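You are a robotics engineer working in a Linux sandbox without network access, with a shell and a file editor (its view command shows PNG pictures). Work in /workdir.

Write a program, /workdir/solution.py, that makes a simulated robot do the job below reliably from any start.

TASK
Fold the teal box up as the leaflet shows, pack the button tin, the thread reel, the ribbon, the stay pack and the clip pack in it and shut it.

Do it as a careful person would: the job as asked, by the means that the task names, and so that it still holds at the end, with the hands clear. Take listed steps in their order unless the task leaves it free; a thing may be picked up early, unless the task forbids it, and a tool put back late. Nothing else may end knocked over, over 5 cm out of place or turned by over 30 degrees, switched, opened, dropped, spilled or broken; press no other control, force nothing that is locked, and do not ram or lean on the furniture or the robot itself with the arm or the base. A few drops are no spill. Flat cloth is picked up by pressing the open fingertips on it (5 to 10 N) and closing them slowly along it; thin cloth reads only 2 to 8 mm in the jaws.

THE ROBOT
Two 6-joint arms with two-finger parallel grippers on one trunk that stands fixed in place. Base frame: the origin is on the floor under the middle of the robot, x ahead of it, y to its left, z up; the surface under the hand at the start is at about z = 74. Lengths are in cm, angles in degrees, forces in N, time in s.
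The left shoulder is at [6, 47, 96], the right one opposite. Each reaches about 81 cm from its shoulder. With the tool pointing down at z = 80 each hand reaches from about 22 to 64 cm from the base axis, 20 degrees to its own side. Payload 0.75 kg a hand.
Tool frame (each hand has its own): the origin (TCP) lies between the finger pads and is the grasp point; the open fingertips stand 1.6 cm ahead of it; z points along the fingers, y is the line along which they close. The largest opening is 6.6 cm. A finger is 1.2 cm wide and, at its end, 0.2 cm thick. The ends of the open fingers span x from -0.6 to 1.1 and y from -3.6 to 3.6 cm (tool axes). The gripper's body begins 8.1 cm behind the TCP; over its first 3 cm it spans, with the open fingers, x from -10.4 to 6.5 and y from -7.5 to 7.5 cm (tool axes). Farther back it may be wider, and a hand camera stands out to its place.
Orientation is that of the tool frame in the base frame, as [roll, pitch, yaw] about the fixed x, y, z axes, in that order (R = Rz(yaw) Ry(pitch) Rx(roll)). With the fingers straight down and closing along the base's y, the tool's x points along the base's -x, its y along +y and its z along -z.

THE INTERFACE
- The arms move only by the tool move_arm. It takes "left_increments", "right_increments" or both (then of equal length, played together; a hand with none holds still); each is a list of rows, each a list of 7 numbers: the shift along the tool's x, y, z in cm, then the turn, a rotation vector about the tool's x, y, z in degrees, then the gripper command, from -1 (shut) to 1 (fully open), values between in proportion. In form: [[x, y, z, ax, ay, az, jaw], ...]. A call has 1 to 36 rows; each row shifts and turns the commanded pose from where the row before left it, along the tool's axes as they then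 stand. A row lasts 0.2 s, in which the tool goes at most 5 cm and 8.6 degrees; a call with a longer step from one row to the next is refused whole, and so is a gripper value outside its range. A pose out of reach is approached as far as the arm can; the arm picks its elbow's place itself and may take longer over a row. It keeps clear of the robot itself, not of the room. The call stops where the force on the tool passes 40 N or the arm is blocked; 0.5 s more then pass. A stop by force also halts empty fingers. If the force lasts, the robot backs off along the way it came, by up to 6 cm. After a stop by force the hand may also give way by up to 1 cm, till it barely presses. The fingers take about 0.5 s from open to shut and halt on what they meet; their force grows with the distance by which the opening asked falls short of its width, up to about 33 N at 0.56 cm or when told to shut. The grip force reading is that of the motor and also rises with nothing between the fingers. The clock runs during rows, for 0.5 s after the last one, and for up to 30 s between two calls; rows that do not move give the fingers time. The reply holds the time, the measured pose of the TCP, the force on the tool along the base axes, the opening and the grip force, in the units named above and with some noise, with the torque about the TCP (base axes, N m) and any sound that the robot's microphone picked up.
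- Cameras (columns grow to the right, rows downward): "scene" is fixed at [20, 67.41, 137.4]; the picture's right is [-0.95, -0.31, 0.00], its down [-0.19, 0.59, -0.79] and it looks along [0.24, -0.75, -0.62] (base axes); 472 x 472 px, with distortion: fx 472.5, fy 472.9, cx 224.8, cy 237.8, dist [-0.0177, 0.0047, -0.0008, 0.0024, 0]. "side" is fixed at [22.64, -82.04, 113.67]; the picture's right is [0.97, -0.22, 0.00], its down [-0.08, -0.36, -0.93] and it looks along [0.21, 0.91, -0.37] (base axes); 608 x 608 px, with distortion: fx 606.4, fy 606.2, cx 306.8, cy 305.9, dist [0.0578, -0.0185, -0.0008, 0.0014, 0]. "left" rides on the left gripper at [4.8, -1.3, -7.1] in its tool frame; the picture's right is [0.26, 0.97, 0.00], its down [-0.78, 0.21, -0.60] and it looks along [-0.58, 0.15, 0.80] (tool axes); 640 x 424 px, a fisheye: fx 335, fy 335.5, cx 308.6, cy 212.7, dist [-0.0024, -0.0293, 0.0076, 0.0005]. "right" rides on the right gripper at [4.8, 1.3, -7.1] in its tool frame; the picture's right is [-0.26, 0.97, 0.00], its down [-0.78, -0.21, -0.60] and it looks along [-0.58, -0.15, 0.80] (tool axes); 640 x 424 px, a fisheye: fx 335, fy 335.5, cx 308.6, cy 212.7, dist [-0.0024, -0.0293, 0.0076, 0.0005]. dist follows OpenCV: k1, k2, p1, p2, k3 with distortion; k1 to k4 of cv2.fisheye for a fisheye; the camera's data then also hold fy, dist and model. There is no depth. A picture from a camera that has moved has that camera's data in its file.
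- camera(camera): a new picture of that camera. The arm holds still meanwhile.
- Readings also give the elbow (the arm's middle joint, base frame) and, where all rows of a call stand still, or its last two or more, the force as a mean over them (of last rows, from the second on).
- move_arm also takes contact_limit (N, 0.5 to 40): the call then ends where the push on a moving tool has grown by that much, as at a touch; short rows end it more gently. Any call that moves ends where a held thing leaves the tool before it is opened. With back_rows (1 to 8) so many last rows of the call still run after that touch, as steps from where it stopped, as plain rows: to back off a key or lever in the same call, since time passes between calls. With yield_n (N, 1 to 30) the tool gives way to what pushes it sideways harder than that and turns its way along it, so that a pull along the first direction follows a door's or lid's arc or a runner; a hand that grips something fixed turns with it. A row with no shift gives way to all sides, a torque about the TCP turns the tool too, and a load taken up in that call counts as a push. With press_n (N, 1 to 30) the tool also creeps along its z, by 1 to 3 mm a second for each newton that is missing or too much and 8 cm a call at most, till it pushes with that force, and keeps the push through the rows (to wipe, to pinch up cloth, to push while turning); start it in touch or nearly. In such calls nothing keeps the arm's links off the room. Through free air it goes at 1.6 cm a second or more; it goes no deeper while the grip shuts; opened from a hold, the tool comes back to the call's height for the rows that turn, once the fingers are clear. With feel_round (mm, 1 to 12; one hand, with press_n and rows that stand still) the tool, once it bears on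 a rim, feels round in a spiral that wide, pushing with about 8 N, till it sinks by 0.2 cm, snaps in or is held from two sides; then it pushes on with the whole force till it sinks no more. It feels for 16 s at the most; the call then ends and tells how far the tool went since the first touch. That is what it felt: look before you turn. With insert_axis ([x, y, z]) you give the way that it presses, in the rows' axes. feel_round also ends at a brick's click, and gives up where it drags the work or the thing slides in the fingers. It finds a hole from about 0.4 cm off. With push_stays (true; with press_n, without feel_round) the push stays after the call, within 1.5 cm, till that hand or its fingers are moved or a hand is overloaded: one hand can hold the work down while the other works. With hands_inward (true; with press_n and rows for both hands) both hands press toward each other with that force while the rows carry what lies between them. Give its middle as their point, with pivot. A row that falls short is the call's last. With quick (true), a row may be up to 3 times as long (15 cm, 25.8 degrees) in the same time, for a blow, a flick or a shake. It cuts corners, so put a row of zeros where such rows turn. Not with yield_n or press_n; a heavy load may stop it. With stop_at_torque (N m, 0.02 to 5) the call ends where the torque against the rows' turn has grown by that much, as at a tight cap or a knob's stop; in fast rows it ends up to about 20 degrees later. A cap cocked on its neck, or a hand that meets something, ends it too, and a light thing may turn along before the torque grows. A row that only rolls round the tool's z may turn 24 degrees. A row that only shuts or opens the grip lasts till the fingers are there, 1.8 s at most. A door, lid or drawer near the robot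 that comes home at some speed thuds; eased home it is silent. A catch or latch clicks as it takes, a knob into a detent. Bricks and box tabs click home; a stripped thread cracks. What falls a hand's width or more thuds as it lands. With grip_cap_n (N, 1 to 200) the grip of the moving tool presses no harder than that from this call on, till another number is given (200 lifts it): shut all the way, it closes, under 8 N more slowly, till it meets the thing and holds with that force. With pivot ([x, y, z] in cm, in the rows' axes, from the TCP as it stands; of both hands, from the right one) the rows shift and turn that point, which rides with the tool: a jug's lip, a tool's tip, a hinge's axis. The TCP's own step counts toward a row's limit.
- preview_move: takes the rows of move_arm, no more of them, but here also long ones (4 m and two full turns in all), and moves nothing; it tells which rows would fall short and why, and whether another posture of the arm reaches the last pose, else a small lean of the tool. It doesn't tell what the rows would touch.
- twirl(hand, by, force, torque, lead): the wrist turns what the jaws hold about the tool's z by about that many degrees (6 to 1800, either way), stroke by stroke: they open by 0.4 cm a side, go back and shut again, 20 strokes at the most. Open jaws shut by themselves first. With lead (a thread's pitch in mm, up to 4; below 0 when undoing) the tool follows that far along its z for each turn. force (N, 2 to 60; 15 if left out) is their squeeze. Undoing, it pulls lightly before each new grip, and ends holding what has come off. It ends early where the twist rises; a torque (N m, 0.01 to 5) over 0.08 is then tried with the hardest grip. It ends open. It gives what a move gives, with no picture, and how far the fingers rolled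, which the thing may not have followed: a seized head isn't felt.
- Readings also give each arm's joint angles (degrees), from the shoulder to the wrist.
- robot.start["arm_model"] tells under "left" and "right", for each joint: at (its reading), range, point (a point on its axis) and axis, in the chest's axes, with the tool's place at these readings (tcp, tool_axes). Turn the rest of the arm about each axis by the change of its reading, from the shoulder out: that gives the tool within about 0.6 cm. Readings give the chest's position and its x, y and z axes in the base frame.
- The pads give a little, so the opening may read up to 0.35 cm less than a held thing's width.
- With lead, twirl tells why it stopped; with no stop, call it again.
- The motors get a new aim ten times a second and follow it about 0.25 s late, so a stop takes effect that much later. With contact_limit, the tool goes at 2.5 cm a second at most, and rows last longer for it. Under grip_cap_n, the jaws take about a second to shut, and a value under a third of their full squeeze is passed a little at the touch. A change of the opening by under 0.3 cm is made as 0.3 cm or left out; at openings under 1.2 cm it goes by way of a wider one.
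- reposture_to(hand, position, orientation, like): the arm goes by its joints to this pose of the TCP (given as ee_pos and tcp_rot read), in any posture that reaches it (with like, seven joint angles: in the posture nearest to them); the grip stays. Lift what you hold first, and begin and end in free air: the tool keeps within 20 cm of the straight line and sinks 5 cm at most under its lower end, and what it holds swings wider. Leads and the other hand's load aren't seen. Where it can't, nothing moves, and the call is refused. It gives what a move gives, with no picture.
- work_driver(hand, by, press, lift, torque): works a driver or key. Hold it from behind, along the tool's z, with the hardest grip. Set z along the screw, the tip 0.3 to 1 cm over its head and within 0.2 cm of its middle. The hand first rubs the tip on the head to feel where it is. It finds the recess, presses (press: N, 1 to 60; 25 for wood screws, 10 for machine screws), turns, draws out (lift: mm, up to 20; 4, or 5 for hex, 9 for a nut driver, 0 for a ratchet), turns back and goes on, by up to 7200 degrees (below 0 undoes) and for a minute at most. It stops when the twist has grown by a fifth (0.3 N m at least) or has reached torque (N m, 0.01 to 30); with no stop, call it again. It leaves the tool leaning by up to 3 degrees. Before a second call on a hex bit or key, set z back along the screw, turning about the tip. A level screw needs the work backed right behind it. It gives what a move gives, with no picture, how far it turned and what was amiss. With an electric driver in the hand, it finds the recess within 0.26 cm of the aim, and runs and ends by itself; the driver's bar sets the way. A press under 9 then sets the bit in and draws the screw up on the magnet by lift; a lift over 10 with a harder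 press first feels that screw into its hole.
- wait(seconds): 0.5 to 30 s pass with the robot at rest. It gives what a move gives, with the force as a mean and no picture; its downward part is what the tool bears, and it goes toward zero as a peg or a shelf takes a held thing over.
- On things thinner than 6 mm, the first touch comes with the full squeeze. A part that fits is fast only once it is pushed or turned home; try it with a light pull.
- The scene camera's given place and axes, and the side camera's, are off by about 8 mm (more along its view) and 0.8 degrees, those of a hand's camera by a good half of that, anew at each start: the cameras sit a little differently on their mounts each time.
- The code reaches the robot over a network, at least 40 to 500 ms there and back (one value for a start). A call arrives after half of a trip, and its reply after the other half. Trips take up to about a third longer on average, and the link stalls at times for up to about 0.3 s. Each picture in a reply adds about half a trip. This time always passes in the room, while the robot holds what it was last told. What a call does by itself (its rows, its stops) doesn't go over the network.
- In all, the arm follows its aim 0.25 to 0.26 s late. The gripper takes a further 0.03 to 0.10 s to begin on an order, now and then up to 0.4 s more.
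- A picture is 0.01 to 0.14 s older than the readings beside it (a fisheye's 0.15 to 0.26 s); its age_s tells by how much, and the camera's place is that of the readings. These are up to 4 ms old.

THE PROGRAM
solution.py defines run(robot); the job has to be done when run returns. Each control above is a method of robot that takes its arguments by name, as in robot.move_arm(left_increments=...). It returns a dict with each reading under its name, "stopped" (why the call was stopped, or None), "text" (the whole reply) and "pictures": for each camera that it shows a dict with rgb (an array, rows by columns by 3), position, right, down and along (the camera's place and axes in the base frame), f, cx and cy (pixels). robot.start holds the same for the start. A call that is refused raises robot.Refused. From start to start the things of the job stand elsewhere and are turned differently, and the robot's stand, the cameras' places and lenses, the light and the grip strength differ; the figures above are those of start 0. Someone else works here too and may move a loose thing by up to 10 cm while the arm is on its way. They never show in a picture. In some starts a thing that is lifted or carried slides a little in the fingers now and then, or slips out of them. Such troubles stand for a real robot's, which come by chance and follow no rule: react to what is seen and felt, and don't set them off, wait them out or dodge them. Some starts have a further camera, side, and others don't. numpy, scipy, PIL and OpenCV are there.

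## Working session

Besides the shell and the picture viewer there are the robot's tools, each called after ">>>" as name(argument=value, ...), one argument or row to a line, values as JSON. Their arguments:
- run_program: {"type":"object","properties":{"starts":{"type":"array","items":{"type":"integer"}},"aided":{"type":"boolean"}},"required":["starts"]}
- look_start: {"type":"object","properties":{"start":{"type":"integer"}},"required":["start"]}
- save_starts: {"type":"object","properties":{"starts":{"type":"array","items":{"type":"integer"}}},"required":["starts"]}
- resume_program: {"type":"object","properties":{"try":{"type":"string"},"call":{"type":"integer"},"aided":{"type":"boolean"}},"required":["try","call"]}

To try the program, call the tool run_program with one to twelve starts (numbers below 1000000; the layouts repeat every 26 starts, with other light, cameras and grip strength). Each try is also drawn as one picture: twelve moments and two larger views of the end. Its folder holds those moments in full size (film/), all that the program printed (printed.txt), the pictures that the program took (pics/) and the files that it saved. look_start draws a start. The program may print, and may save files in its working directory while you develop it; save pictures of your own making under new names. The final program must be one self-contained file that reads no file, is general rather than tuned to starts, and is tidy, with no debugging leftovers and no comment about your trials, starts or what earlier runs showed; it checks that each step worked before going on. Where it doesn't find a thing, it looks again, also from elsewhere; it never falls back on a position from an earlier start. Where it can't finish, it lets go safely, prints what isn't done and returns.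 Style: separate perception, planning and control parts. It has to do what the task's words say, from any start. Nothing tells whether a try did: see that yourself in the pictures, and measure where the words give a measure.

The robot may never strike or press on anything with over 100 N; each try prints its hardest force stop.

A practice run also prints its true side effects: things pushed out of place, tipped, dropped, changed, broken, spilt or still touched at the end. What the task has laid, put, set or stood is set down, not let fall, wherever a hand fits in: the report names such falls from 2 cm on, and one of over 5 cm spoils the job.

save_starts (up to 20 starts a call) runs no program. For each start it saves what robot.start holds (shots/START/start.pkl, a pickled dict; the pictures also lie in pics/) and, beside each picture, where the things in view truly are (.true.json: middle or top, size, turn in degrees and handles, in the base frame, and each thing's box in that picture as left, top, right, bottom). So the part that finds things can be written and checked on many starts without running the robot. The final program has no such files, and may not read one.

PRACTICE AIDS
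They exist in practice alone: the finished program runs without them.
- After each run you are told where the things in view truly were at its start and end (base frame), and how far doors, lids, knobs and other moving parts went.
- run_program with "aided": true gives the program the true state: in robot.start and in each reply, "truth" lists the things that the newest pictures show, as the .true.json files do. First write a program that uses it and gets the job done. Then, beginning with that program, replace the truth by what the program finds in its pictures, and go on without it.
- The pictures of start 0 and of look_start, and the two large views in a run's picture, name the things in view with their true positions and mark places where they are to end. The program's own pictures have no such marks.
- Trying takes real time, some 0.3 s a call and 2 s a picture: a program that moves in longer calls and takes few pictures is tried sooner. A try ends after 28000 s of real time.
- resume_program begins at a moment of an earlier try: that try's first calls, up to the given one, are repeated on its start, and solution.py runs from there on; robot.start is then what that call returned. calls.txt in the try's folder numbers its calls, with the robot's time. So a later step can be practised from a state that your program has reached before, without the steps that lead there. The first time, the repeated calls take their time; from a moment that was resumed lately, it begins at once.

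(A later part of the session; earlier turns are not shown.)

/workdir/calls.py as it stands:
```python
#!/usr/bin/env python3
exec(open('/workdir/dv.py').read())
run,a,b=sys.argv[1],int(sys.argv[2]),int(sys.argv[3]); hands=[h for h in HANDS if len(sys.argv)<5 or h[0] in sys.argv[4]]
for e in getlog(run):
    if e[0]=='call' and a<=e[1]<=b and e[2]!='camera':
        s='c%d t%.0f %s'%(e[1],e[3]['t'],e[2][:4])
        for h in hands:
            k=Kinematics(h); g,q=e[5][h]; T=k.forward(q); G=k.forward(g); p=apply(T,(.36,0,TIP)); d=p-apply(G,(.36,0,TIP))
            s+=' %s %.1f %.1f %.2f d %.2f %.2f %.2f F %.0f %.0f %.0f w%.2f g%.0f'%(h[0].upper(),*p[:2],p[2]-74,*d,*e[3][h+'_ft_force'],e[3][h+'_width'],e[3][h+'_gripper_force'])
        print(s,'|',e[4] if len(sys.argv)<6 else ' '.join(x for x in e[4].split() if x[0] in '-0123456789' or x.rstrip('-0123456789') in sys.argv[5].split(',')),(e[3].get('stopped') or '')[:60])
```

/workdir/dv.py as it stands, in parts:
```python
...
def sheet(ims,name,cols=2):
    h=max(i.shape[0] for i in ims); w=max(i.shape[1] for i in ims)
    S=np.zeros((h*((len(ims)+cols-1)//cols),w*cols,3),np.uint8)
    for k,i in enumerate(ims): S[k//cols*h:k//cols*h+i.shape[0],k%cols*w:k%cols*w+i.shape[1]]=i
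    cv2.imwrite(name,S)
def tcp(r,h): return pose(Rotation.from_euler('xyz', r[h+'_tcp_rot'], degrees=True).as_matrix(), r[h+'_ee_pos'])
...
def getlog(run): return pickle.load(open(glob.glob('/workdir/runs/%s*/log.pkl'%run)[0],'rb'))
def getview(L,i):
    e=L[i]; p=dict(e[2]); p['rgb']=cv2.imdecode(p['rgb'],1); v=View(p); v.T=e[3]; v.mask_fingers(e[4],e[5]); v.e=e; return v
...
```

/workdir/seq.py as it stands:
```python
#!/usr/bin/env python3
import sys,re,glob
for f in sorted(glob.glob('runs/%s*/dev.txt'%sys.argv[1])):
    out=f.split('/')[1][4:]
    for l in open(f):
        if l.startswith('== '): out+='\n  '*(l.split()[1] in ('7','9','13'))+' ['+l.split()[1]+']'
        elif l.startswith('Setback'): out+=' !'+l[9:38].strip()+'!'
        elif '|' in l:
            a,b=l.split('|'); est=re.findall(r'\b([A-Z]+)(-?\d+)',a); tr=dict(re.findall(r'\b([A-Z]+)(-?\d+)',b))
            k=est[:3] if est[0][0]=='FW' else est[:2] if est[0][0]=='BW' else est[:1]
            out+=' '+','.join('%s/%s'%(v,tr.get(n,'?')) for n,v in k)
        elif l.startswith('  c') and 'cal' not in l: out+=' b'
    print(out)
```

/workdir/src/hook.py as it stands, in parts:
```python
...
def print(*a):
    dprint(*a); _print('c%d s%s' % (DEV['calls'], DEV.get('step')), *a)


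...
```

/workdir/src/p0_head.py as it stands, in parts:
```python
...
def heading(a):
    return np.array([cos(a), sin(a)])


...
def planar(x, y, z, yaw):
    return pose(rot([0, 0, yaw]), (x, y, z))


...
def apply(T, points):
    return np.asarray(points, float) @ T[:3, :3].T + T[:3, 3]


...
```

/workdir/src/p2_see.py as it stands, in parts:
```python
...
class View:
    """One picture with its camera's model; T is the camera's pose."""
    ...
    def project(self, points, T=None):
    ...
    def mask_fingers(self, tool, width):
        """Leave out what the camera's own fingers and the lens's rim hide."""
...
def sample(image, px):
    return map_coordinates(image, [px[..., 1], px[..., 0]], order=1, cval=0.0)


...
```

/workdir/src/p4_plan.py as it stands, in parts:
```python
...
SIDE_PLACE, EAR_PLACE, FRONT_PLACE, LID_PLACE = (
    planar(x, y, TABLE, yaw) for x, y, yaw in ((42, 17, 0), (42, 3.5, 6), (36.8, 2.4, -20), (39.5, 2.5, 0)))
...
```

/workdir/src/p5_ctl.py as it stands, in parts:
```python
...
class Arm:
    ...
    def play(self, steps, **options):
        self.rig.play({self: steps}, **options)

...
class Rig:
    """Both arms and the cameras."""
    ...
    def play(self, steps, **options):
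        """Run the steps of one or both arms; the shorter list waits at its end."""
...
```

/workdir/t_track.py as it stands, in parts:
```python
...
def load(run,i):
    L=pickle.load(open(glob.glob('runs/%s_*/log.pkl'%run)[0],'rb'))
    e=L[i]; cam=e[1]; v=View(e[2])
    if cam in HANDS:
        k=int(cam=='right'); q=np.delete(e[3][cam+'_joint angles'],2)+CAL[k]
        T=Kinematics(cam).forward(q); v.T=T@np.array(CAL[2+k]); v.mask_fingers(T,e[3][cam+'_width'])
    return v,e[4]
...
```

>>> resume_program(
  try="059_start22",
  call=182,
  aided=true,
)

```text
start 22: the program ran to its end; ended at 482 s after 17 calls; force stops 0; side effects: trim box lid is still touched; picture: runs/060_start22/film.png
truly, at the start (base frame, cm): teal box middle [49.5, 2.2, 74.1], turned -8.0 degrees; button tin middle [39.0, -27.1, 75.9], turned -79.0 degrees; teal box inside top [49.5, 2.4, 74.3], turned -8.0 degrees; thread reel middle [40.7, -35.5, 76.3], turned -79.0 degrees; ribbon middle [47.3, -25.4, 75.7], turned -79.0 degrees; stay pack middle [49.2, -33.6, 75.8], turned 11.0 degrees; clip pack middle [56.1, -25.8, 75.9], turned -79.0 degrees; teal box left side middle [37.7, 3.8, 74.1], turned to 0.0 degrees (shut 90.0, open 0.0); teal box left front ear middle [36.4, -6.3, 74.1], turned to -0.0 degrees (shut 90.0, open 0.0); teal box left back ear middle [39.0, 13.6, 74.1], turned to 0.0 degrees (shut 90.0, open 0.0); trim board middle [48.1, -29.5, 74.4], turned -79.0 degrees; teal box front wall middle [48.2, -7.6, 74.1], turned to -0.0 degrees (shut 90.0, open 0.0); teal box wall top middle [47.8, -10.2, 74.1], turned to -0.0 degrees (shut 90.0, open 0.0); teal box inner wall middle [47.5, -12.7, 74.1], turned to 0.0 degrees (shut 90.0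, open 0.0); teal box back wall middle [50.8, 12.0, 74.1], turned to -0.0 degrees (shut 90.0, open 0.0); teal box left lid wing middle [41.3, 23.1, 74.1], turned to 0.0 degrees (shut 90.0, open 0.0)
truly, at the end (base frame, cm): teal box middle [37.2, 4.5, 74.2], turned -15.0 degrees; button tin middle [39.0, -27.1, 75.9], turned -79.0 degrees; teal box inside top [37.3, 4.6, 74.3], turned -15.0 degrees; thread reel middle [40.7, -35.5, 76.3], turned -79.0 degrees; ribbon middle [47.3, -25.4, 75.7], turned -79.0 degrees; stay pack middle [49.2, -33.6, 75.8], turned 11.0 degrees; clip pack middle [56.1, -25.8, 75.9], turned -79.0 degrees; teal box lid middle [42.3, 23.1, 74.1], turned to 0.1 degrees (shut 90.0, open 0.0); teal box back wall middle [39.9, 14.0, 74.2], turned to -0.1 degrees (shut 90.0, open 0.0); teal box left back ear middle [32.3, 13.6, 76.4], turned to 85.8 degrees (shut 90.0, open 0.0); teal box right back ear middle [46.1, 9.9, 76.4], turned to 84.6 degrees (shut 90.0, open 0.0); teal box left lid wing middle [31.9, 26.3, 74.2], turned to 0.1 degrees (shut 90.0, open 0.0); teal box right lid wing middle [52.9, 20.5, 74.2], turned to 0.1 degrees (shut 90.0, open 0.0); teal box wall top middle [35.3, -2.6, 78.7], turned to 79.9 degrees (shut 90.0, open 0.0); teal box lid flap middle [44.7, 31.7, 74.2], turned to 0.1 degrees (shut 90.0, open 0.0); teal box front wall middle [35.2, -2.9, 76.4], turned to 89.4 degrees (shut 90.0, open 0.0)
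truly, parts that move: teal box left side turns from 90 (shut) to 0 (open) degrees: 0 at the start, 0 to 148.8 on the way, 86.7 at the end; teal box left front ear turns from 90 (shut) to 0 (open) degrees: -0 at the start, -36.9 to 155.6 on the way, 89.6 at the end; teal box left back ear turns from 90 (shut) to 0 (open) degrees: 0 at the start, -36.8 to 150.3 on the way, 85.8 at the end; teal box front wall turns from 90 (shut) to 0 (open) degrees: -0 at the start, -2.4 to 91.1 on the way, 89.4 at the end; teal box wall top turns from 90 (shut) to 0 (open) degrees: -0 at the start, -0 to 97 on the way, 79.9 at the end; teal box inner wall turns from 90 (shut) to 0 (open) degrees: 0 at the start, 0 to 106.8 on the way, 99.1 at the end; teal box back wall turns from 90 (shut) to 0 (open) degrees: -0 at the start, -3.8 to 0.6 on the way, -0.1 at the end; teal box left lid wing turns from 90 (shut) to 0 (open) degrees: 0 at the start, 0 to 0.1 on the way, 0.1 at the end
c199 s8 == end t481 37.2 4.5 -15.0 FW89 WT80 BW-0 L0 FL0 LBE86 LW0 RBE85 RW0
c199 s8 real 597 s
```

```bash
cd /workdir && ./calls.py 060_start22 188 199 r FW,WT,IW; cat runs/060_start22/dev.txt | cut -c1-150; python3 - <<'E'
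exec(open('/workdir/dv.py').read())
ims=[]
for r in ('059_start0','059_start3','059_start12'):
    L=getlog(r); ids=[i for i,e in enumerate(L) if e[0]=='view'][-3:]
    ims+=[cv2.resize(getview(L,i).rgb.astype(np.uint8)[...,::-1],None,fx=.8,fy=.8) for i in ids]
sheet(ims,'v/t.png',3)
E
```

```text
c188 t452 move R 31.8 -14.1 8.09 d -0.19 -0.05 -0.07 F 7 7 -4 w6.60 g0 | 37.2 4.5 -15.0 FW44 WT5 IW8 
c189 t454 move R 32.5 -12.1 3.92 d -0.12 -0.02 -0.24 F -4 -5 4 w6.60 g0 | 37.2 4.5 -15.0 FW44 WT5 IW8 
c190 t458 move R 35.2 -3.2 4.53 d 0.14 0.08 0.75 F -0 -2 15 w6.50 g0 | 37.2 4.5 -15.0 FW91 WT63 IW37 
c191 t461 move R 35.5 -1.5 0.83 d -0.06 0.09 0.07 F -0 1 5 w3.55 g2 | 37.2 4.5 -15.0 FW88 WT97 IW47 
c192 t464 move R 35.3 -2.4 1.13 d 0.00 0.22 0.07 F 9 16 -6 w1.08 g24 | 37.2 4.5 -15.0 FW90 WT70 IW107 
c193 t469 move R 35.2 -2.6 8.05 d -0.09 0.09 -0.00 F 8 13 -4 w2.19 g0 | 37.2 4.5 -15.0 FW89 WT80 IW99 
c194 t472 move R 35.3 -2.4 8.05 d -0.01 0.06 0.10 F 8 14 -3 w0.00 g26 | 37.2 4.5 -15.0 FW89 WT80 IW99 
c195 t474 move R 35.3 -2.6 5.75 d 0.03 -0.06 0.10 F 2 1 3 w0.00 g26 | 37.2 4.5 -15.0 FW89 WT80 IW99 
c196 t475 move R 35.3 -2.7 4.83 d -0.01 -0.18 -0.13 F -4 -5 9 w0.00 g27 | 37.2 4.5 -15.0 FW89 WT80 IW99 
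c197 t477 move R 35.3 -2.6 10.96 d 0.04 0.08 0.12 F 1 2 -6 w0.00 g26 | 37.2 4.5 -15.0 FW89 WT80 IW99 
c198 t481 move R 33.4 -8.8 14.42 d -0.04 0.17 -0.06 F 8 10 -2 w6.60 g0 | 37.2 4.5 -15.0 FW89 WT80 
== 8 roll in the inner wall and lock it c182 t442
  c187 t450 #6 157/13 @37.3 4.4 -16 err 0.07 -0.13 0.06 -0.9   
    193 heard: click, click
  c199 t481 #20 111/0 @37.4 4.5 -16 err 0.19 -0.02 0.01 -0.9   
== end t481 37.2 4.5 -15.0 FW89 WT80 BW-0 L0 FL0 LBE86 LW0 RBE85 RW0
real 597 s
```

View /workdir/v/t.png

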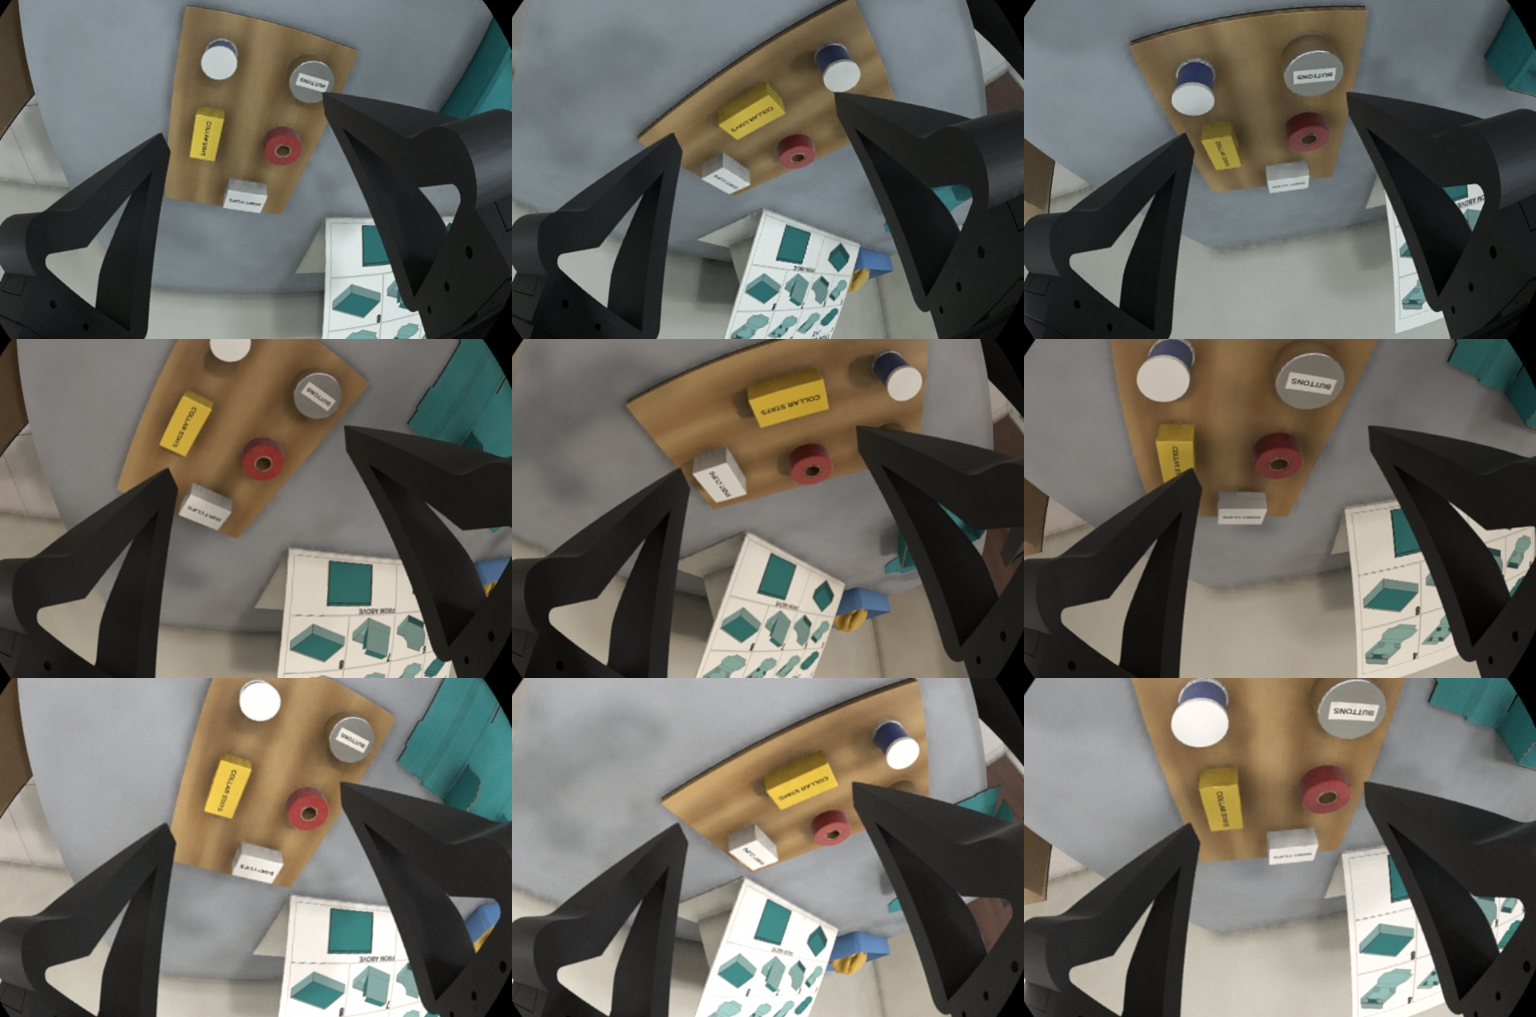

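```bash
cd /workdir
python3 - <<'E'
exec(open('/workdir/dv.py').read())
import collections
C=collections.defaultdict(list); S=collections.defaultdict(set)
N=['button tin','thread reel','ribbon','stay pack','clip pack','trim board']
def add(v,t,near):
    t=t['things'] if isinstance(t,dict) else t
    med=np.median(v.rgb[v.clear>.5].mean(1)) 
    for x in t:
        if x['name'] in N:
            S[x['name']].add(tuple(x['size']))
            if not near: continue
            T=planar(*x['centre'][:2],x['centre'][2]+x['size'][2]/2,x['yaw'])
            o=[(.28*x['size'][0]*c,.28*x['size'][1]*s,0) for c,s in heading(np.arange(0,360,20)).T]
            px=v.project(apply(T,o))
            if sample(v.clear,px).min()<.9: continue
            c=np.median([sample(v.rgb[...,k],px) for k in range(3)],1)
            C[x['name']].append(np.r_[c.mean(),c.mean()/med,np.log(c[0]/c[1]),np.log(c[1]/c[2])])
for r in sorted(glob.glob('runs/059*')):
    L=getlog(r[5:])
    for i in [i for i,e in enumerate(L) if e[0]=='view'][-3:]: add(getview(L,i),L[i][6],1)
for s in range(26):
    d=pickle.load(open('shots/%d/start.pkl'%s,'rb'))
    f=glob.glob('shots/%d/**/*right*.true.json'%s,recursive=True)[0]
    v=View(d['pictures']['right']); v.mask_fingers(tcp(d,'right'),6.6); add(v,json.load(open(f)),1)
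for n in N:
    c=np.array(C[n]); print(n,S[n],len(c)); print(np.percentile(c,[3,15,50,85,97],axis=0).T)
E
```

```text
button tin {(4.3, 4.3, 2.2)} 31
[[ 78.44  84.71 106.69 133.51 141.8 ]
 [  0.69   0.77   0.94   0.99   1.05]
 [ -0.04   0.02   0.06   0.16   0.27]
 [  0.02   0.04   0.09   0.21   0.4 ]]
thread reel {(3.0, 3.0, 3.0)} 39
[[ 75.83  92.97 183.12 230.24 253.3 ]
 [  0.68   0.77   1.59   1.75   1.85]
 [ -0.04   0.01   0.05   0.23   0.28]
 [  0.     0.01   0.07   0.36   0.41]]
ribbon {(4.2, 4.2, 1.8)} 31
[[ 55.94  69.49  81.71 101.98 109.58]
 [  0.48   0.62   0.68   0.78   0.79]
 [  0.21   0.4    0.65   0.89   0.97]
 [  0.03   0.05   0.11   0.36   0.42]]
stay pack {(5.5, 2.8, 2.0)} 43
[[ 81.68 103.3  134.42 153.91 174.81]
 [  0.74   0.91   1.12   1.25   1.33]
 [  0.11   0.16   0.18   0.23   0.27]
 [  0.41   0.61   0.92   0.98   1.07]]
clip pack {(5.0, 3.4, 2.2)} 36
[[102.91 121.18 189.24 225.97 244.23]
 [  0.9    0.98   1.55   1.68   1.74]
 [ -0.04   0.     0.03   0.06   0.08]
 [ -0.     0.02   0.04   0.09   0.11]]
trim board {(17.0, 25.0, 0.8)} 20
[[ 78.43  83.29  92.54 108.9  117.43]
 [  0.7    0.73   0.79   0.87   0.91]
 [  0.17   0.21   0.26   0.29   0.32]
 [  0.35   0.37   0.45   0.53   0.55]]
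```

```bash
cd /workdir; wc -l src/p*.py; cat src/p0_head.py src/p1_model.py
```

```text
   98 src/p0_head.py
  128 src/p1_model.py
  309 src/p2_see.py
  303 src/p4_plan.py
  191 src/p5_ctl.py
  360 src/p6_job.py
 1389 total
"""Folds the teal box, packs the five trims into it and shuts it.

Parts: geometry, models of the arm and the box, perception, planning, control, and the job.
Lengths are in cm, angles in degrees and forces in N. The box frame has its origin under the
middle of the floor, y toward the lid and z up.
"""
import re
from typing import NamedTuple

import cv2
import numpy as np
from scipy.ndimage import map_coordinates, maximum_filter1d
from scipy.optimize import least_squares
from scipy.spatial.transform import Rotation


class Setback(Exception):
    """A step went wrong in a way that a new attempt may mend."""


class Unfinished(Exception):
    """A step could not be done."""


# ---------------------------------------------------------------- geometry

UP = np.array([0, 0, 1.0])


def unit(v):
    v = np.asarray(v, float)
    return v / (np.linalg.norm(v, axis=-1, keepdims=True) + 1e-12)


def dot(a, b):
    return (a * b).sum(-1)


def sin(a):
    return np.sin(np.radians(a))


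def cos(a):
    return np.cos(np.radians(a))


def bearing(v):
    return np.degrees(np.arctan2(v[1], v[0]))


def heading(a):
    return np.array([cos(a), sin(a)])


def rot(vector):
    return cv2.Rodrigues(np.radians(np.asarray(vector, float)))[0]


def rotvec(R):
    return Rotation.from_matrix(R).as_rotvec(degrees=True)


def pose(R=None, p=(0, 0, 0)):
    T = np.eye(4)
    if R is not None:
        T[:3, :3] = R
    T[:3, 3] = p
    return T


def planar(x, y, z, yaw):
    return pose(rot([0, 0, yaw]), (x, y, z))


def shifted(T, by):
    return pose(None, by) @ T


def raised(T, by):
    return shifted(T, by * UP)


def inv(T):
    return pose(T[:3, :3].T, -T[:3, :3].T @ T[:3, 3])


def apply(T, points):
    return np.asarray(points, float) @ T[:3, :3].T + T[:3, 3]


def about(point, vector):
    """A turn by the rotation vector about the point."""
    R = rot(vector)
    return pose(R, point - R @ point)


def grid(*axes):
    return np.stack(np.meshgrid(*axes, indexing="ij"), -1).reshape(-1, len(axes))


# ---------------------------------------------------------------- models

TABLE = 74.0
CARD = 0.15     # half of the card's thickness
OPEN = 6.6      # widest opening of the jaws
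TIP = 1.6       # the fingertips' lead over the TCP
TIP_EDGE = (-0.13, 0.36, 0.85)      # along the tool's x: one corner of a fingertip, its middle, the other
HANDS = {"left": 1, "right": -1}
SIDES = {"left": -1, "right": 1}


class Kinematics:
    """The six-joint chain of one arm, with angles as the readings give them."""
    UPPER, FORE, HAND = 30.594, 30.0, 19.98
    LOW = np.array([-175, -104, 2, -171, -105, -171.0])
    HIGH = np.array([175, 70, 178, 171, 124, 171.0])
    TOOL = np.array([[0, 0, 1.0], [0, 1, 0], [-1, 0, 0]])

    def __init__(self, hand):
        self.sign = HANDS[hand]
        self.shoulder = np.array([6.0, 47.0 * self.sign, 96.0])

    def chain(self, q):
        """The tool's pose, the joints' axes and a point on each."""
        s = self.sign
        upper = rot([0, 0, -s * q[0]]) @ rot([0, q[1], 0])
        elbow = self.shoulder + upper @ [6.0, 0, 30.0]
        fore = upper @ rot([0, q[2] - 90, 0])
        wrist = elbow + fore[:, 0] * self.FORE
        hand = fore @ rot([-s * q[3], 0, 0]) @ rot([0, q[4], 0])
        T = pose(hand @ rot([-s * q[5], 0, 0]) @ self.TOOL, wrist + hand[:, 0] * self.HAND)
        axes = np.array([[0, 0, -s], upper[:, 1], upper[:, 1], -s * fore[:, 0], hand[:, 1], -s * hand[:, 0]])
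        return T, axes, np.array([self.shoulder, self.shoulder, elbow, wrist, wrist, wrist])

    def forward(self, q):
        return self.chain(q)[0]

    def span(self, T):
        """From the shoulder to the wrist."""
        return T[:3, 3] - T[:3, 2] * self.HAND - self.shoulder

    def inverse(self, T):
        """Joint angles with the elbow up and the wrist bent forward."""
        s, w = self.sign, self.span(T)
        d = np.linalg.norm(w)
        if d > self.UPPER + self.FORE - 0.05:
            raise Setback("a place is out of reach")
        rise = np.degrees(np.arcsin(w[2] / d))
        at_shoulder = np.degrees(np.arccos((self.UPPER ** 2 + d * d - self.FORE ** 2) / (2 * self.UPPER * d)))
        at_wrist = np.degrees(np.arccos((self.FORE ** 2 + d * d - self.UPPER ** 2) / (2 * self.FORE * d)))
        q1 = 78.69 - rise - at_shoulder
        q2 = 90 - q1 - rise + at_wrist
        fore = rot([0, 0, bearing(w)]) @ rot([0, q1 + q2 - 90, 0])
        e = Rotation.from_matrix(fore.T @ T[:3, :3] @ self.TOOL.T).as_euler("XYX", degrees=True)
        return np.array([-s * bearing(w), q1, q2, -s * e[0], e[1], -s * e[2]])

    def ease(self, poses):
        """How far a run of poses stays from the joints' limits, a straight wrist and full stretch."""
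        stretch = max(np.linalg.norm(self.span(T)) for T in poses)
        if stretch > 60:
            return -stretch
        q = np.array([self.inverse(T) for T in poses])
        if len(q) > 1 and np.abs(np.diff(q, axis=0)).max() > 150:
            return -50.0
        return min((q - self.LOW).min(), (self.HIGH - q).min(), 2 * (q[:, 4].min() - 14), 5 * (60 - stretch))


def blank_panels():
    """Each panel of the flat blank: its parent, a point on its crease, the way outward, its outline."""
    def whole(half):
        return half + [(-x, y) for x, y in reversed(half)]

    inner = [(3.3, -17.05), (3.9, -17.36), (6.8, -17.36), (7.4, -17.05), (9.11, -17.05), (9.38, -12.83)]
    panels = {
        "floor": (None, (0, 0), (0, 0), whole([(9.65, -7.66), (9.65, 7.66)])),
        "front wall": ("floor", (0, -7.66), (0, -1), whole([(9.85, -12.17), (9.85, -7.66)])),
        "wall top": ("front wall", (0, -12.17), (0, -1), whole([(9.6, -12.83), (9.6, -12.17)])),
        "inner wall": ("wall top", (0, -12.83), (0, -1), whole(inner)),
        "back wall": ("floor", (0, 7.66), (0, 1), whole([(9.65, 7.66), (9.65, 12.15)])),
        "lid": ("back wall", (0, 12.15), (0, 1), whole([(9.2, 12.15), (9.2, 26.5)])),
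        "flap": ("lid", (0, 26.5), (0, 1), whole([(8.65, 26.5), (7.5, 29.97)]))}
    for side, k in SIDES.items():
        def mirrored(outline):
            return [(k * x, y) for x, y in outline][::k]

        panels[side + " side"] = ("floor", (9.65 * k, 0), (k, 0), mirrored(
            [(9.65, -7.32), (14.16, -7.32), (14.16, 7.32), (9.65, 7.32)]))
        panels[side + " front ear"] = (side + " side", (12 * k, -7.32), (0, -1), mirrored(
            [(10, -13.05), (13, -13.05), (13.97, -11.05), (13.97, -7.32), (10, -7.32)]))
        panels[side + " back ear"] = (side + " side", (12 * k, 7.32), (0, 1), mirrored(
            [(10, 7.32), (13.96, 7.32), (13.96, 10.45), (12.96, 12.45), (10, 12.45)]))
        panels[side + " wing"] = ("lid", (9.2 * k, 20), (k, 0), mirrored(
            [(9.2, 12.9), (9.8, 12.95), (10.7, 13.42), (11.75, 14.67), (12.85, 16.7), (12.85, 24.23), (9.2, 25.63)]))
    return panels


PANELS = blank_panels()
NAMES = list(PANELS)
SLOTS = [[(x, -7.12), (x, -6.68), (x + 3.5, -6.68), (x + 3.5, -7.12)] for x in (-7.1, 3.6)]


def carried(name):
    """The panel and all that hang on it."""
    return [name] + [n for child in NAMES if PANELS[child][0] == name for n in carried(child)]


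def crease_of(name):
    """A point on the panel's crease and the axis about which it folds, in the flat blank."""
    _, point, out, _ = PANELS[name]
    return np.array([*point, CARD]), np.array([out[1], -out[0], 0.0])


class Box:
    """The box's place and the angle of each crease."""

    def __init__(self, T, angles=None):
        self.T = T.copy()
        self.angles = dict(angles or dict.fromkeys(NAMES[1:], 0.0))

    def frames(self):
        """For each panel, the map from the flat blank to the base frame."""
        frames = {"floor": self.T}
        for name in NAMES[1:]:
            point, axis = crease_of(name)
            frames[name] = frames[PANELS[name][0]] @ about(point, axis * self.angles[name])
        return np.array(list(frames.values()))
```

```bash
cd /workdir; cat src/p2_see.py
```

```text
# ---------------------------------------------------------------- perception: pictures

class View:
    """One picture with its camera's model; T is the camera's pose."""

    def __init__(self, picture):
        self.rgb = np.asarray(picture["rgb"]).astype(np.float32)
        axes = np.array([picture["right"], picture["down"], picture["along"]], float).T
        self.T = pose(Rotation.from_matrix(axes).as_matrix(), picture["position"])
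        self.focal = np.array([picture["f"], picture.get("fy", picture["f"])], float)
        self.centre = np.array([picture["cx"], picture["cy"]], float)
        self.dist = np.array(picture.get("dist", np.zeros(5)), float)
        self.fisheye = picture.get("model") == "fisheye"
        red, green, _ = cv2.split(cv2.GaussianBlur(self.rgb, (0, 0), 0.7))
        self.excess = green - red
        self.teal = self.excess / (green + red + 12)
        self.light = (green + red) / 2
        self.clear = np.ones(red.shape, np.float32)

    def project(self, points, T=None):
        x, y, z = np.moveaxis(apply(inv(self.T if T is None else T), points), -1, 0)
        k = self.dist
        if self.fisheye:
            r = np.hypot(x, y) + 1e-9
            t = np.minimum(np.arctan2(r, z), 1.5)
            s = t * np.polyval([*k[3::-1], 1], t * t) / r
            u, v = x * s, y * s
        else:
            z = np.maximum(z, 1e-3)
            x, y = np.clip(x / z, -1.5, 1.5), np.clip(y / z, -1.5, 1.5)
            r2 = x * x + y * y
            s = 1 + r2 * (k[0] + r2 * (k[1] + r2 * k[4]))
            u = x * s + 2 * k[2] * x * y + k[3] * (r2 + 2 * x * x)
            v = y * s + k[2] * (r2 + 2 * y * y) + 2 * k[3] * x * y
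        return np.stack([u, v], -1) * self.focal + self.centre

    def mask_fingers(self, tool, width):
        """Leave out what the camera's own fingers and the lens's rim hide."""
        for sign in (1, -1):
            hull = [(x, sign * (width / 2 + y), TIP - d) for d in np.linspace(0, 7.5, 16)
                    for x in (TIP_EDGE[0] - 0.345 * d, TIP_EDGE[2] + 0.207 * d) for y in (0.092 * d, 0.21 + 0.47 * d)]
            px = self.project(apply(tool, hull))
            cv2.fillConvexPoly(self.clear, cv2.convexHull(px.round().astype(np.int32)), 0)
        rows, columns = np.indices(self.clear.shape)
        self.clear[np.hypot(columns - self.centre[0], rows - self.centre[1]) > 0.97 * self.focal[0]] = 0
        self.clear = cv2.erode(self.clear, np.ones((7, 7), np.uint8))


def sample(image, px):
    return map_coordinates(image, [px[..., 1], px[..., 0]], order=1, cval=0.0)


def peak(values, steps, index):
    """For each row, the middle of the crest about the given index."""
    near = np.clip(index[:, None] + np.arange(-3, 4), 0, len(steps) - 1)
    crest = np.take_along_axis(values, near, 1)
    crest = np.maximum(crest - 0.6 * crest.max(1, keepdims=True), 0) + 1e-6
    return dot(crest, steps[near]) / crest.sum(1)


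def fit_mount(view, nominal, width):
    """The hand camera's pose in the tool frame, from the outline of the fingers in its picture."""
    lines = []
    for sign in (1, -1):
        low, high = (np.array([x, sign * width / 2, TIP]) for x in TIP_EDGE[::2])
        for start, along, spots, out in (
                (high + [0, sign * 0.21, 0], [0.207, sign * 0.415, -1], np.arange(0.3, 3.0, 0.15), [1, sign, 0.5]),
                (low, high - low, np.arange(0.15, 0.86, 0.07), [0, -sign, 1]),
                (low, [-0.345, sign * 0.092, -1], np.arange(0.3, 4.0, 0.2), [-1, -sign, 0])):
            lines += [(start + np.multiply(along, t), along, out) for t in spots]
    points, along, out = np.array(lines, float).transpose(1, 0, 2)

    def mount(x):
        return nominal @ pose(rot(x[3:]), x[:3])

    x = np.zeros(6)
    for reach in (40, 25, 12, 6, 3):
        px = view.project(points, mount(x))
        normal = unit(view.project(points + 0.01 * along, mount(x)) - px)[:, ::-1] * [-1, 1]
        normal *= np.sign(dot(normal, view.project(points + 0.01 * out, mount(x)) - px))[:, None]
        steps = np.arange(-reach - 3, reach + 3.01, 0.5)
        green = sample(view.rgb[..., 1], px[:, None] + steps[:, None] * normal[:, None])
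        dark = (green[:, :-12] < 0.7 * green[:, 12:]) & (green[:, :-12] < 85) & (green[:, :-12] > 0)
        rise = (green[:, 8:-4] + green[:, 7:-5] - green[:, 5:-7] - green[:, 4:-8]) * dark
        found = rise.max(1) > 25
        target = px + peak(rise, steps[6:-6], rise.argmax(1))[:, None] * normal
        fit = least_squares(lambda x: np.r_[dot(view.project(points, mount(x)) - target, normal)[found],
                                            x / [0.4, 0.4, 0.6, 0.3, 0.3, 0.3]],
                            x, loss="soft_l1", f_scale=reach / 5)
        x = fit.x
    return mount(x), np.sum(np.abs(fit.fun[:-6]) < 1) / len(points)


# ---------------------------------------------------------------- perception: the box

class Blank:
    """The flat blank as a raster of panel numbers, points along its edges and points on its faces."""
    CELL, ORIGIN = 0.05, np.array([-16.0, -19.0])

    def __init__(self):
        self.raster = np.full((1010, 640), -1, np.int16)
        outlines = [(i, np.array(PANELS[n][3], float)) for i, n in enumerate(NAMES)]
        for i, outline in outlines:
            cv2.fillPoly(self.raster, [((outline - self.ORIGIN) / self.CELL).round().astype(np.int32)], i)
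        edges = []
        for i, outline in outlines + [(0, np.array(slot)) for slot in SLOTS]:
            for a, b in zip(outline, np.roll(outline, -1, 0)):
                along, length = unit(b - a), np.linalg.norm(b - a)
                edges += [(i, *(a + along * t), CARD, along[1], -along[0], 0)
                          for t in np.arange(0.3, length - 0.2, 0.35)]
        edges = np.array(edges)
        self.owner, self.points, self.normals = edges[:, 0].astype(int), edges[:, 1:4], edges[:, 4:]
        beyond = self.panel_at(self.points + 0.09 * self.normals)
        self.creased = (beyond >= 0) & (beyond != self.owner)
        spots = grid(np.arange(-13.5, 14, 1.8), np.arange(-16.2, 30, 1.8), [CARD])
        self.spots = spots[self.panel_at(spots) >= 0]
        self.spot_owner = self.panel_at(self.spots)

    def panel_at(self, points):
        cells = np.clip((points[..., :2] - self.ORIGIN) / self.CELL + 0.5, 0, [639, 1009]).astype(int)
        return self.raster[cells[..., 1], cells[..., 0]]

    def cover(self, frames, eye, points, owner=-1):
        """Where each sight line first meets a panel other than its owner, as a share of the way to its point."""
        start, rays = (eye - frames[:, None, :3, 3]) @ frames[:, :3, :3], (points - eye) @ frames[:, :3, :3]
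        share = (CARD - start[..., 2]) / (rays[..., 2] + 1e-9)
        panel = np.arange(len(frames))[:, None]
        hit = (share > 0) & (owner != panel) & (self.panel_at(start + share[..., None] * rays) == panel)
        return np.where(hit, share, np.inf).min(0)


BLANK = Blank()


def placed(frames, owner, points, shift=1):
    return np.einsum("nij,nj->ni", frames[owner, :3, :3], points) + shift * frames[owner, :3, 3]


class Outline:
    """The points of the box's edges at which a view should show a step from teal to something else."""

    def __init__(self, view, box, names=NAMES):
        frames, eye = box.frames(), view.T[:3, 3]
        edge = placed(frames, BLANK.owner, BLANK.points)
        pick = np.isin(BLANK.owner, [NAMES.index(n) for n in names]) & (sample(view.clear, view.project(edge)) > 0.9)
        owner, creased, edge = BLANK.owner[pick], BLANK.creased[pick], edge[pick]
        out, sight, face = placed(frames, owner, BLANK.normals[pick], 0), unit(eye - edge), frames[owner, :3, 2]
        face *= np.sign(dot(face, sight))[:, None]
        along = np.cross(face, out)
        across = unit(np.cross(along, sight))
        across *= np.sign(dot(across, out))[:, None]
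        near = edge + CARD * np.where(creased[:, None], across, face)
        far = edge - CARD * face
        behind = BLANK.cover(frames, eye, near + 0.2 * across, owner)
        against_room = np.isinf(behind) & np.isinf(BLANK.cover(frames, eye, edge + 0.08 * across, owner))
        cut_shows = ~creased & (dot(out, sight) > 0.4) & (behind > 1)
        face_shows = (dot(face, sight) > 0.15) & (BLANK.cover(frames, eye, edge + CARD * face - 0.25 * out, owner) > 1)
        at_near = face_shows & (against_room | cut_shows)
        at_far = cut_shows & (dot(out, sight) > 0.7) & np.isfinite(BLANK.cover(frames, eye, far + 0.2 * across, owner))
        self.view, self.owner = view, np.r_[owner[at_near], owner[at_far]]
        self.points, along = np.r_[near[at_near], far[at_far]], np.r_[along[at_near], along[at_far]]
        across = np.r_[across[at_near], -across[at_far]]
        self.px = view.project(self.points)
        normal = unit(view.project(self.points + 0.01 * along) - self.px)[:, ::-1] * [-1, 1]
        gain = dot(view.project(self.points + 0.01 * across) - self.px, normal) / 0.01
        self.normal = normal * np.sign(gain)[:, None]
        self.pull = across * np.abs(gain)[:, None]     # pixels outward for a shift of the point

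    def profile(self, image, steps):
        return sample(image, self.px[:, None] + steps[:, None] * self.normal[:, None])

    def evidence(self, reach):
        """From 0 to 1, how clearly teal ends at each whole pixel within reach across the edge."""
        steps = np.arange(-reach - 2, reach + 3)
        teal, clear = self.profile(self.view.teal, steps), self.profile(self.view.clear, steps)
        inside, outside = teal[:, :-4], np.minimum(teal[:, 4:], teal[:, 3:-1])
        return np.clip((inside - outside - 0.08) / 0.12, 0, 1) * (inside > 0.18) * clear[:, :-4] * clear[:, 4:]

    def unhidden(self):
        """Points that no dark thing, such as an arm, stands in front of."""
        inside = self.px - 3 * self.normal
        return (sample(self.view.teal, inside) > 0.15) | (sample(self.view.light, inside) > 85)

    def offsets(self, reach):
        """How far outward the nearest such step lies in the picture; NaN where there is none."""
        steps = np.arange(-reach, reach + 0.1, 0.5)
        fall = self.profile(self.view.excess, steps - 0.75) - self.profile(self.view.excess, steps + 0.75)
        valid = maximum_filter1d(self.evidence(reach), 3, axis=1)[:, np.arange(len(steps)) // 2]
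        crests = (fall >= maximum_filter1d(fall, 9, axis=1)) & (valid > 0.5) & (fall > 3)
        crests[:, [0, -1]] = False
        nearest = np.where(crests, np.abs(steps), np.inf).argmin(1)
        return np.where(crests.any(1), peak(fall, steps, nearest), np.nan)


def search_widely(views, box, reach, turn):
    """Move the box to where it covers most teal and least of anything else."""
    spots = placed(box.frames(), BLANK.spot_owner, BLANK.spots)
    maps = [v.clear * np.where(v.teal > 0.2, 1.0, -1.0 * (v.light > 85)) for v in views]
    for step, reach, turn in ((1.5, reach, turn), (0.4, 1.6, 5)):
        shifts = grid(*[np.arange(-reach, reach + 0.01, step)] * 2, [0])
        turns = [about(box.T[:3, 3], [0, 0, a]) for a in np.arange(-turn, turn + 0.01, 3.2 * step)]
        scores = np.array([sum(sample(m, v.project(apply(T, spots) + shifts[:, None])).sum(1)
                               for v, m in zip(views, maps)) for T in turns])
        best_turn, best_shift = np.unravel_index((scores - 0.1 * np.linalg.norm(shifts, axis=1)).argmax(), scores.shape)
        move = shifted(turns[best_turn], shifts[best_shift])
        box.T, spots = move @ box.T, apply(move, spots)


def likely_places(view, box, names, reach):
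    """Poses near the box's at which many edges of the named panels meet edges in the picture."""
    outline = Outline(view, box, names)
    if len(outline.points) < 10:
        return [box.T]
    middle = outline.points.mean(0)
    span = np.linspace(-reach, reach, 21)
    moves = grid(span, span, 2.5 * span)
    gains = np.c_[outline.pull[:, :2], np.radians(np.cross(outline.points - middle, outline.pull)[:, 2])]
    votes = maximum_filter1d(outline.evidence(80), 7, axis=1)
    cells = np.clip(moves @ gains.T + 80.5, 0, 160).astype(int)
    scores = votes[np.arange(len(votes)), cells].sum(1) - 1.5 * np.linalg.norm(moves / [1, 1, 2.5], axis=1)
    places, best = [], scores.max()
    while len(places) < 5 and scores.max() >= 0.7 * best - 3:
        x, y, yaw = move = moves[scores.argmax()]
        places.append(shifted(about(middle, [0, 0, yaw]), (x, y, 0)) @ box.T)
        scores[np.linalg.norm((moves - move) / [1, 1, 2.5], axis=1) < 0.7] = -np.inf
    return places


def likeliest_fold(view, box, choices):
    """Of several sets of angles, the one at which the edges that they move fit the picture best."""
    names = {n for name in choices[0] for n in carried(name)}
    closeness = 1 - 0.06 * np.abs(np.arange(-5, 6))

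    def score(choice):
        outline = Outline(view, Box(box.T, {**box.angles, **choice}), names)
        return (((outline.evidence(5) * closeness).max(1) - 0.35 * outline.unhidden()).sum()
                - 0.02 * sum(abs(angle - box.angles[name]) for name, angle in choice.items()))

    return max(choices, key=score)


def refine(view, box, place_doubt, angle_doubt, reaches=(10, 7, 5, 3, 3)):
    """Fit the box's pose and the doubted angles to the edges; gives the outline and its offsets."""
    names = list(angle_doubt)
    doubt = np.r_[place_doubt, list(angle_doubt.values())] + 1e-6
    total = np.zeros(len(doubt))
    for reach in reaches:
        outline = Outline(view, box)
        offsets = outline.offsets(reach)
        offsets, points, pull, owner = (a[np.isfinite(offsets)]
                                        for a in (offsets, outline.points, outline.pull, outline.owner))
        columns, frames = [pull, np.radians(np.cross(points - box.T[:3, 3], pull))], box.frames()
        for name in names:
            T, (point, axis) = frames[NAMES.index(name)], crease_of(name)
            moved = np.isin(owner, [NAMES.index(n) for n in carried(name)])
            columns.append(np.radians(np.cross(points - apply(T, point), pull) @ (T[:3, :3] @ axis)) * moved)
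        J, step = np.column_stack(columns), np.zeros(len(doubt))
        for _ in range(6):
            weighted = J.T / (1 + ((offsets - J @ step) / (0.3 * reach)) ** 2) / 6
            step = np.linalg.solve(weighted @ J + np.diag(doubt ** -2), weighted @ offsets - total / doubt ** 2)
        total += step
        box.T = shifted(about(box.T[:3, 3], step[3:6]), step[:3]) @ box.T
        for name, change in zip(names, step[6:]):
            box.angles[name] += change
    outline = Outline(view, box)
    return outline, outline.offsets(3)


def track(view, box, doubts, reach):
    """A new estimate of the box, with the edge points found and missed; each doubt lists sets of angles."""
    unsure = {name for choices in doubts for name in choices[0]}
    moving = {n for name in unsure for n in carried(name)}
    start, estimates = Box(raised(box.T, TABLE - box.T[2, 3]), box.angles), []
    for T in likely_places(view, start, [n for n in NAMES if n not in moving], reach):
        seen = Box(T, box.angles)
        for choices in doubts:
            seen.angles.update(likeliest_fold(view, seen, choices))
        slack = {name: 5.0 if name in unsure else 1.5 * (abs(angle) > 1) for name, angle in seen.angles.items()}
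        outline, offsets = refine(view, seen, (0.6, 0.6, 0.2, 0.35, 0.35, 1.5), slack)
        found = np.abs(offsets) < 2
        middle = outline.points[found].mean(0) if found.any() else T[:3, 3]
        level = planar(0, 0, 0, bearing(seen.T[:2, 0]))
        seen.T = shifted(level, middle - apply(level @ inv(seen.T), middle))
        estimates.append((seen, found.sum(), np.sum(outline.unhidden() & ~found)))
    return max(estimates, key=lambda e: e[1] - 0.5 * e[2] - 3 * np.linalg.norm(e[0].T - box.T))


def calibrate(sightings, box):
    """The joints' offsets of each arm and the blank's pose, from hand pictures of the flat blank."""
    matches = []
    for arm, q, view in sightings:
        seen = Box(box.T)
        search_widely([view], seen, 4.5, 9.6)
        outline, offset = refine(view, seen, (2, 2, 1, 3, 3, 4), {}, (30, 20, 12, 8, 5, 3, 3))
        good = np.abs(offset) < 1.5
        matches.append((arm, q, view, apply(inv(seen.T), outline.points[good]),
                        (outline.px + offset[:, None] * outline.normal)[good], outline.normal[good]))
    start = np.r_[box.T[:2, 3], TABLE, bearing(box.T[:2, 0]), np.zeros(12)]
    doubt = np.r_[5, 5, 0.15, 10, [0.9, 0.5, 0.5, 2.5, 0.6, 1.8] * 2]
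    part = {"left": slice(4, 10), "right": slice(10, 16)}

    def misses(x):
        return [dot(view.project(apply(planar(*x[:4]), points), arm.kin.forward(q + x[part[arm.hand]]) @ arm.mount)
                    - target, normal) for arm, q, view, points, target, normal in matches]

    x = least_squares(lambda x: np.r_[np.concatenate(misses(x)) / 8, (x - start) / doubt], start, loss="soft_l1").x
    return Box(planar(*x[:4])), {hand: x[part[hand]] for hand in HANDS}, [np.sum(np.abs(m) < 2.5) for m in misses(x)]
```

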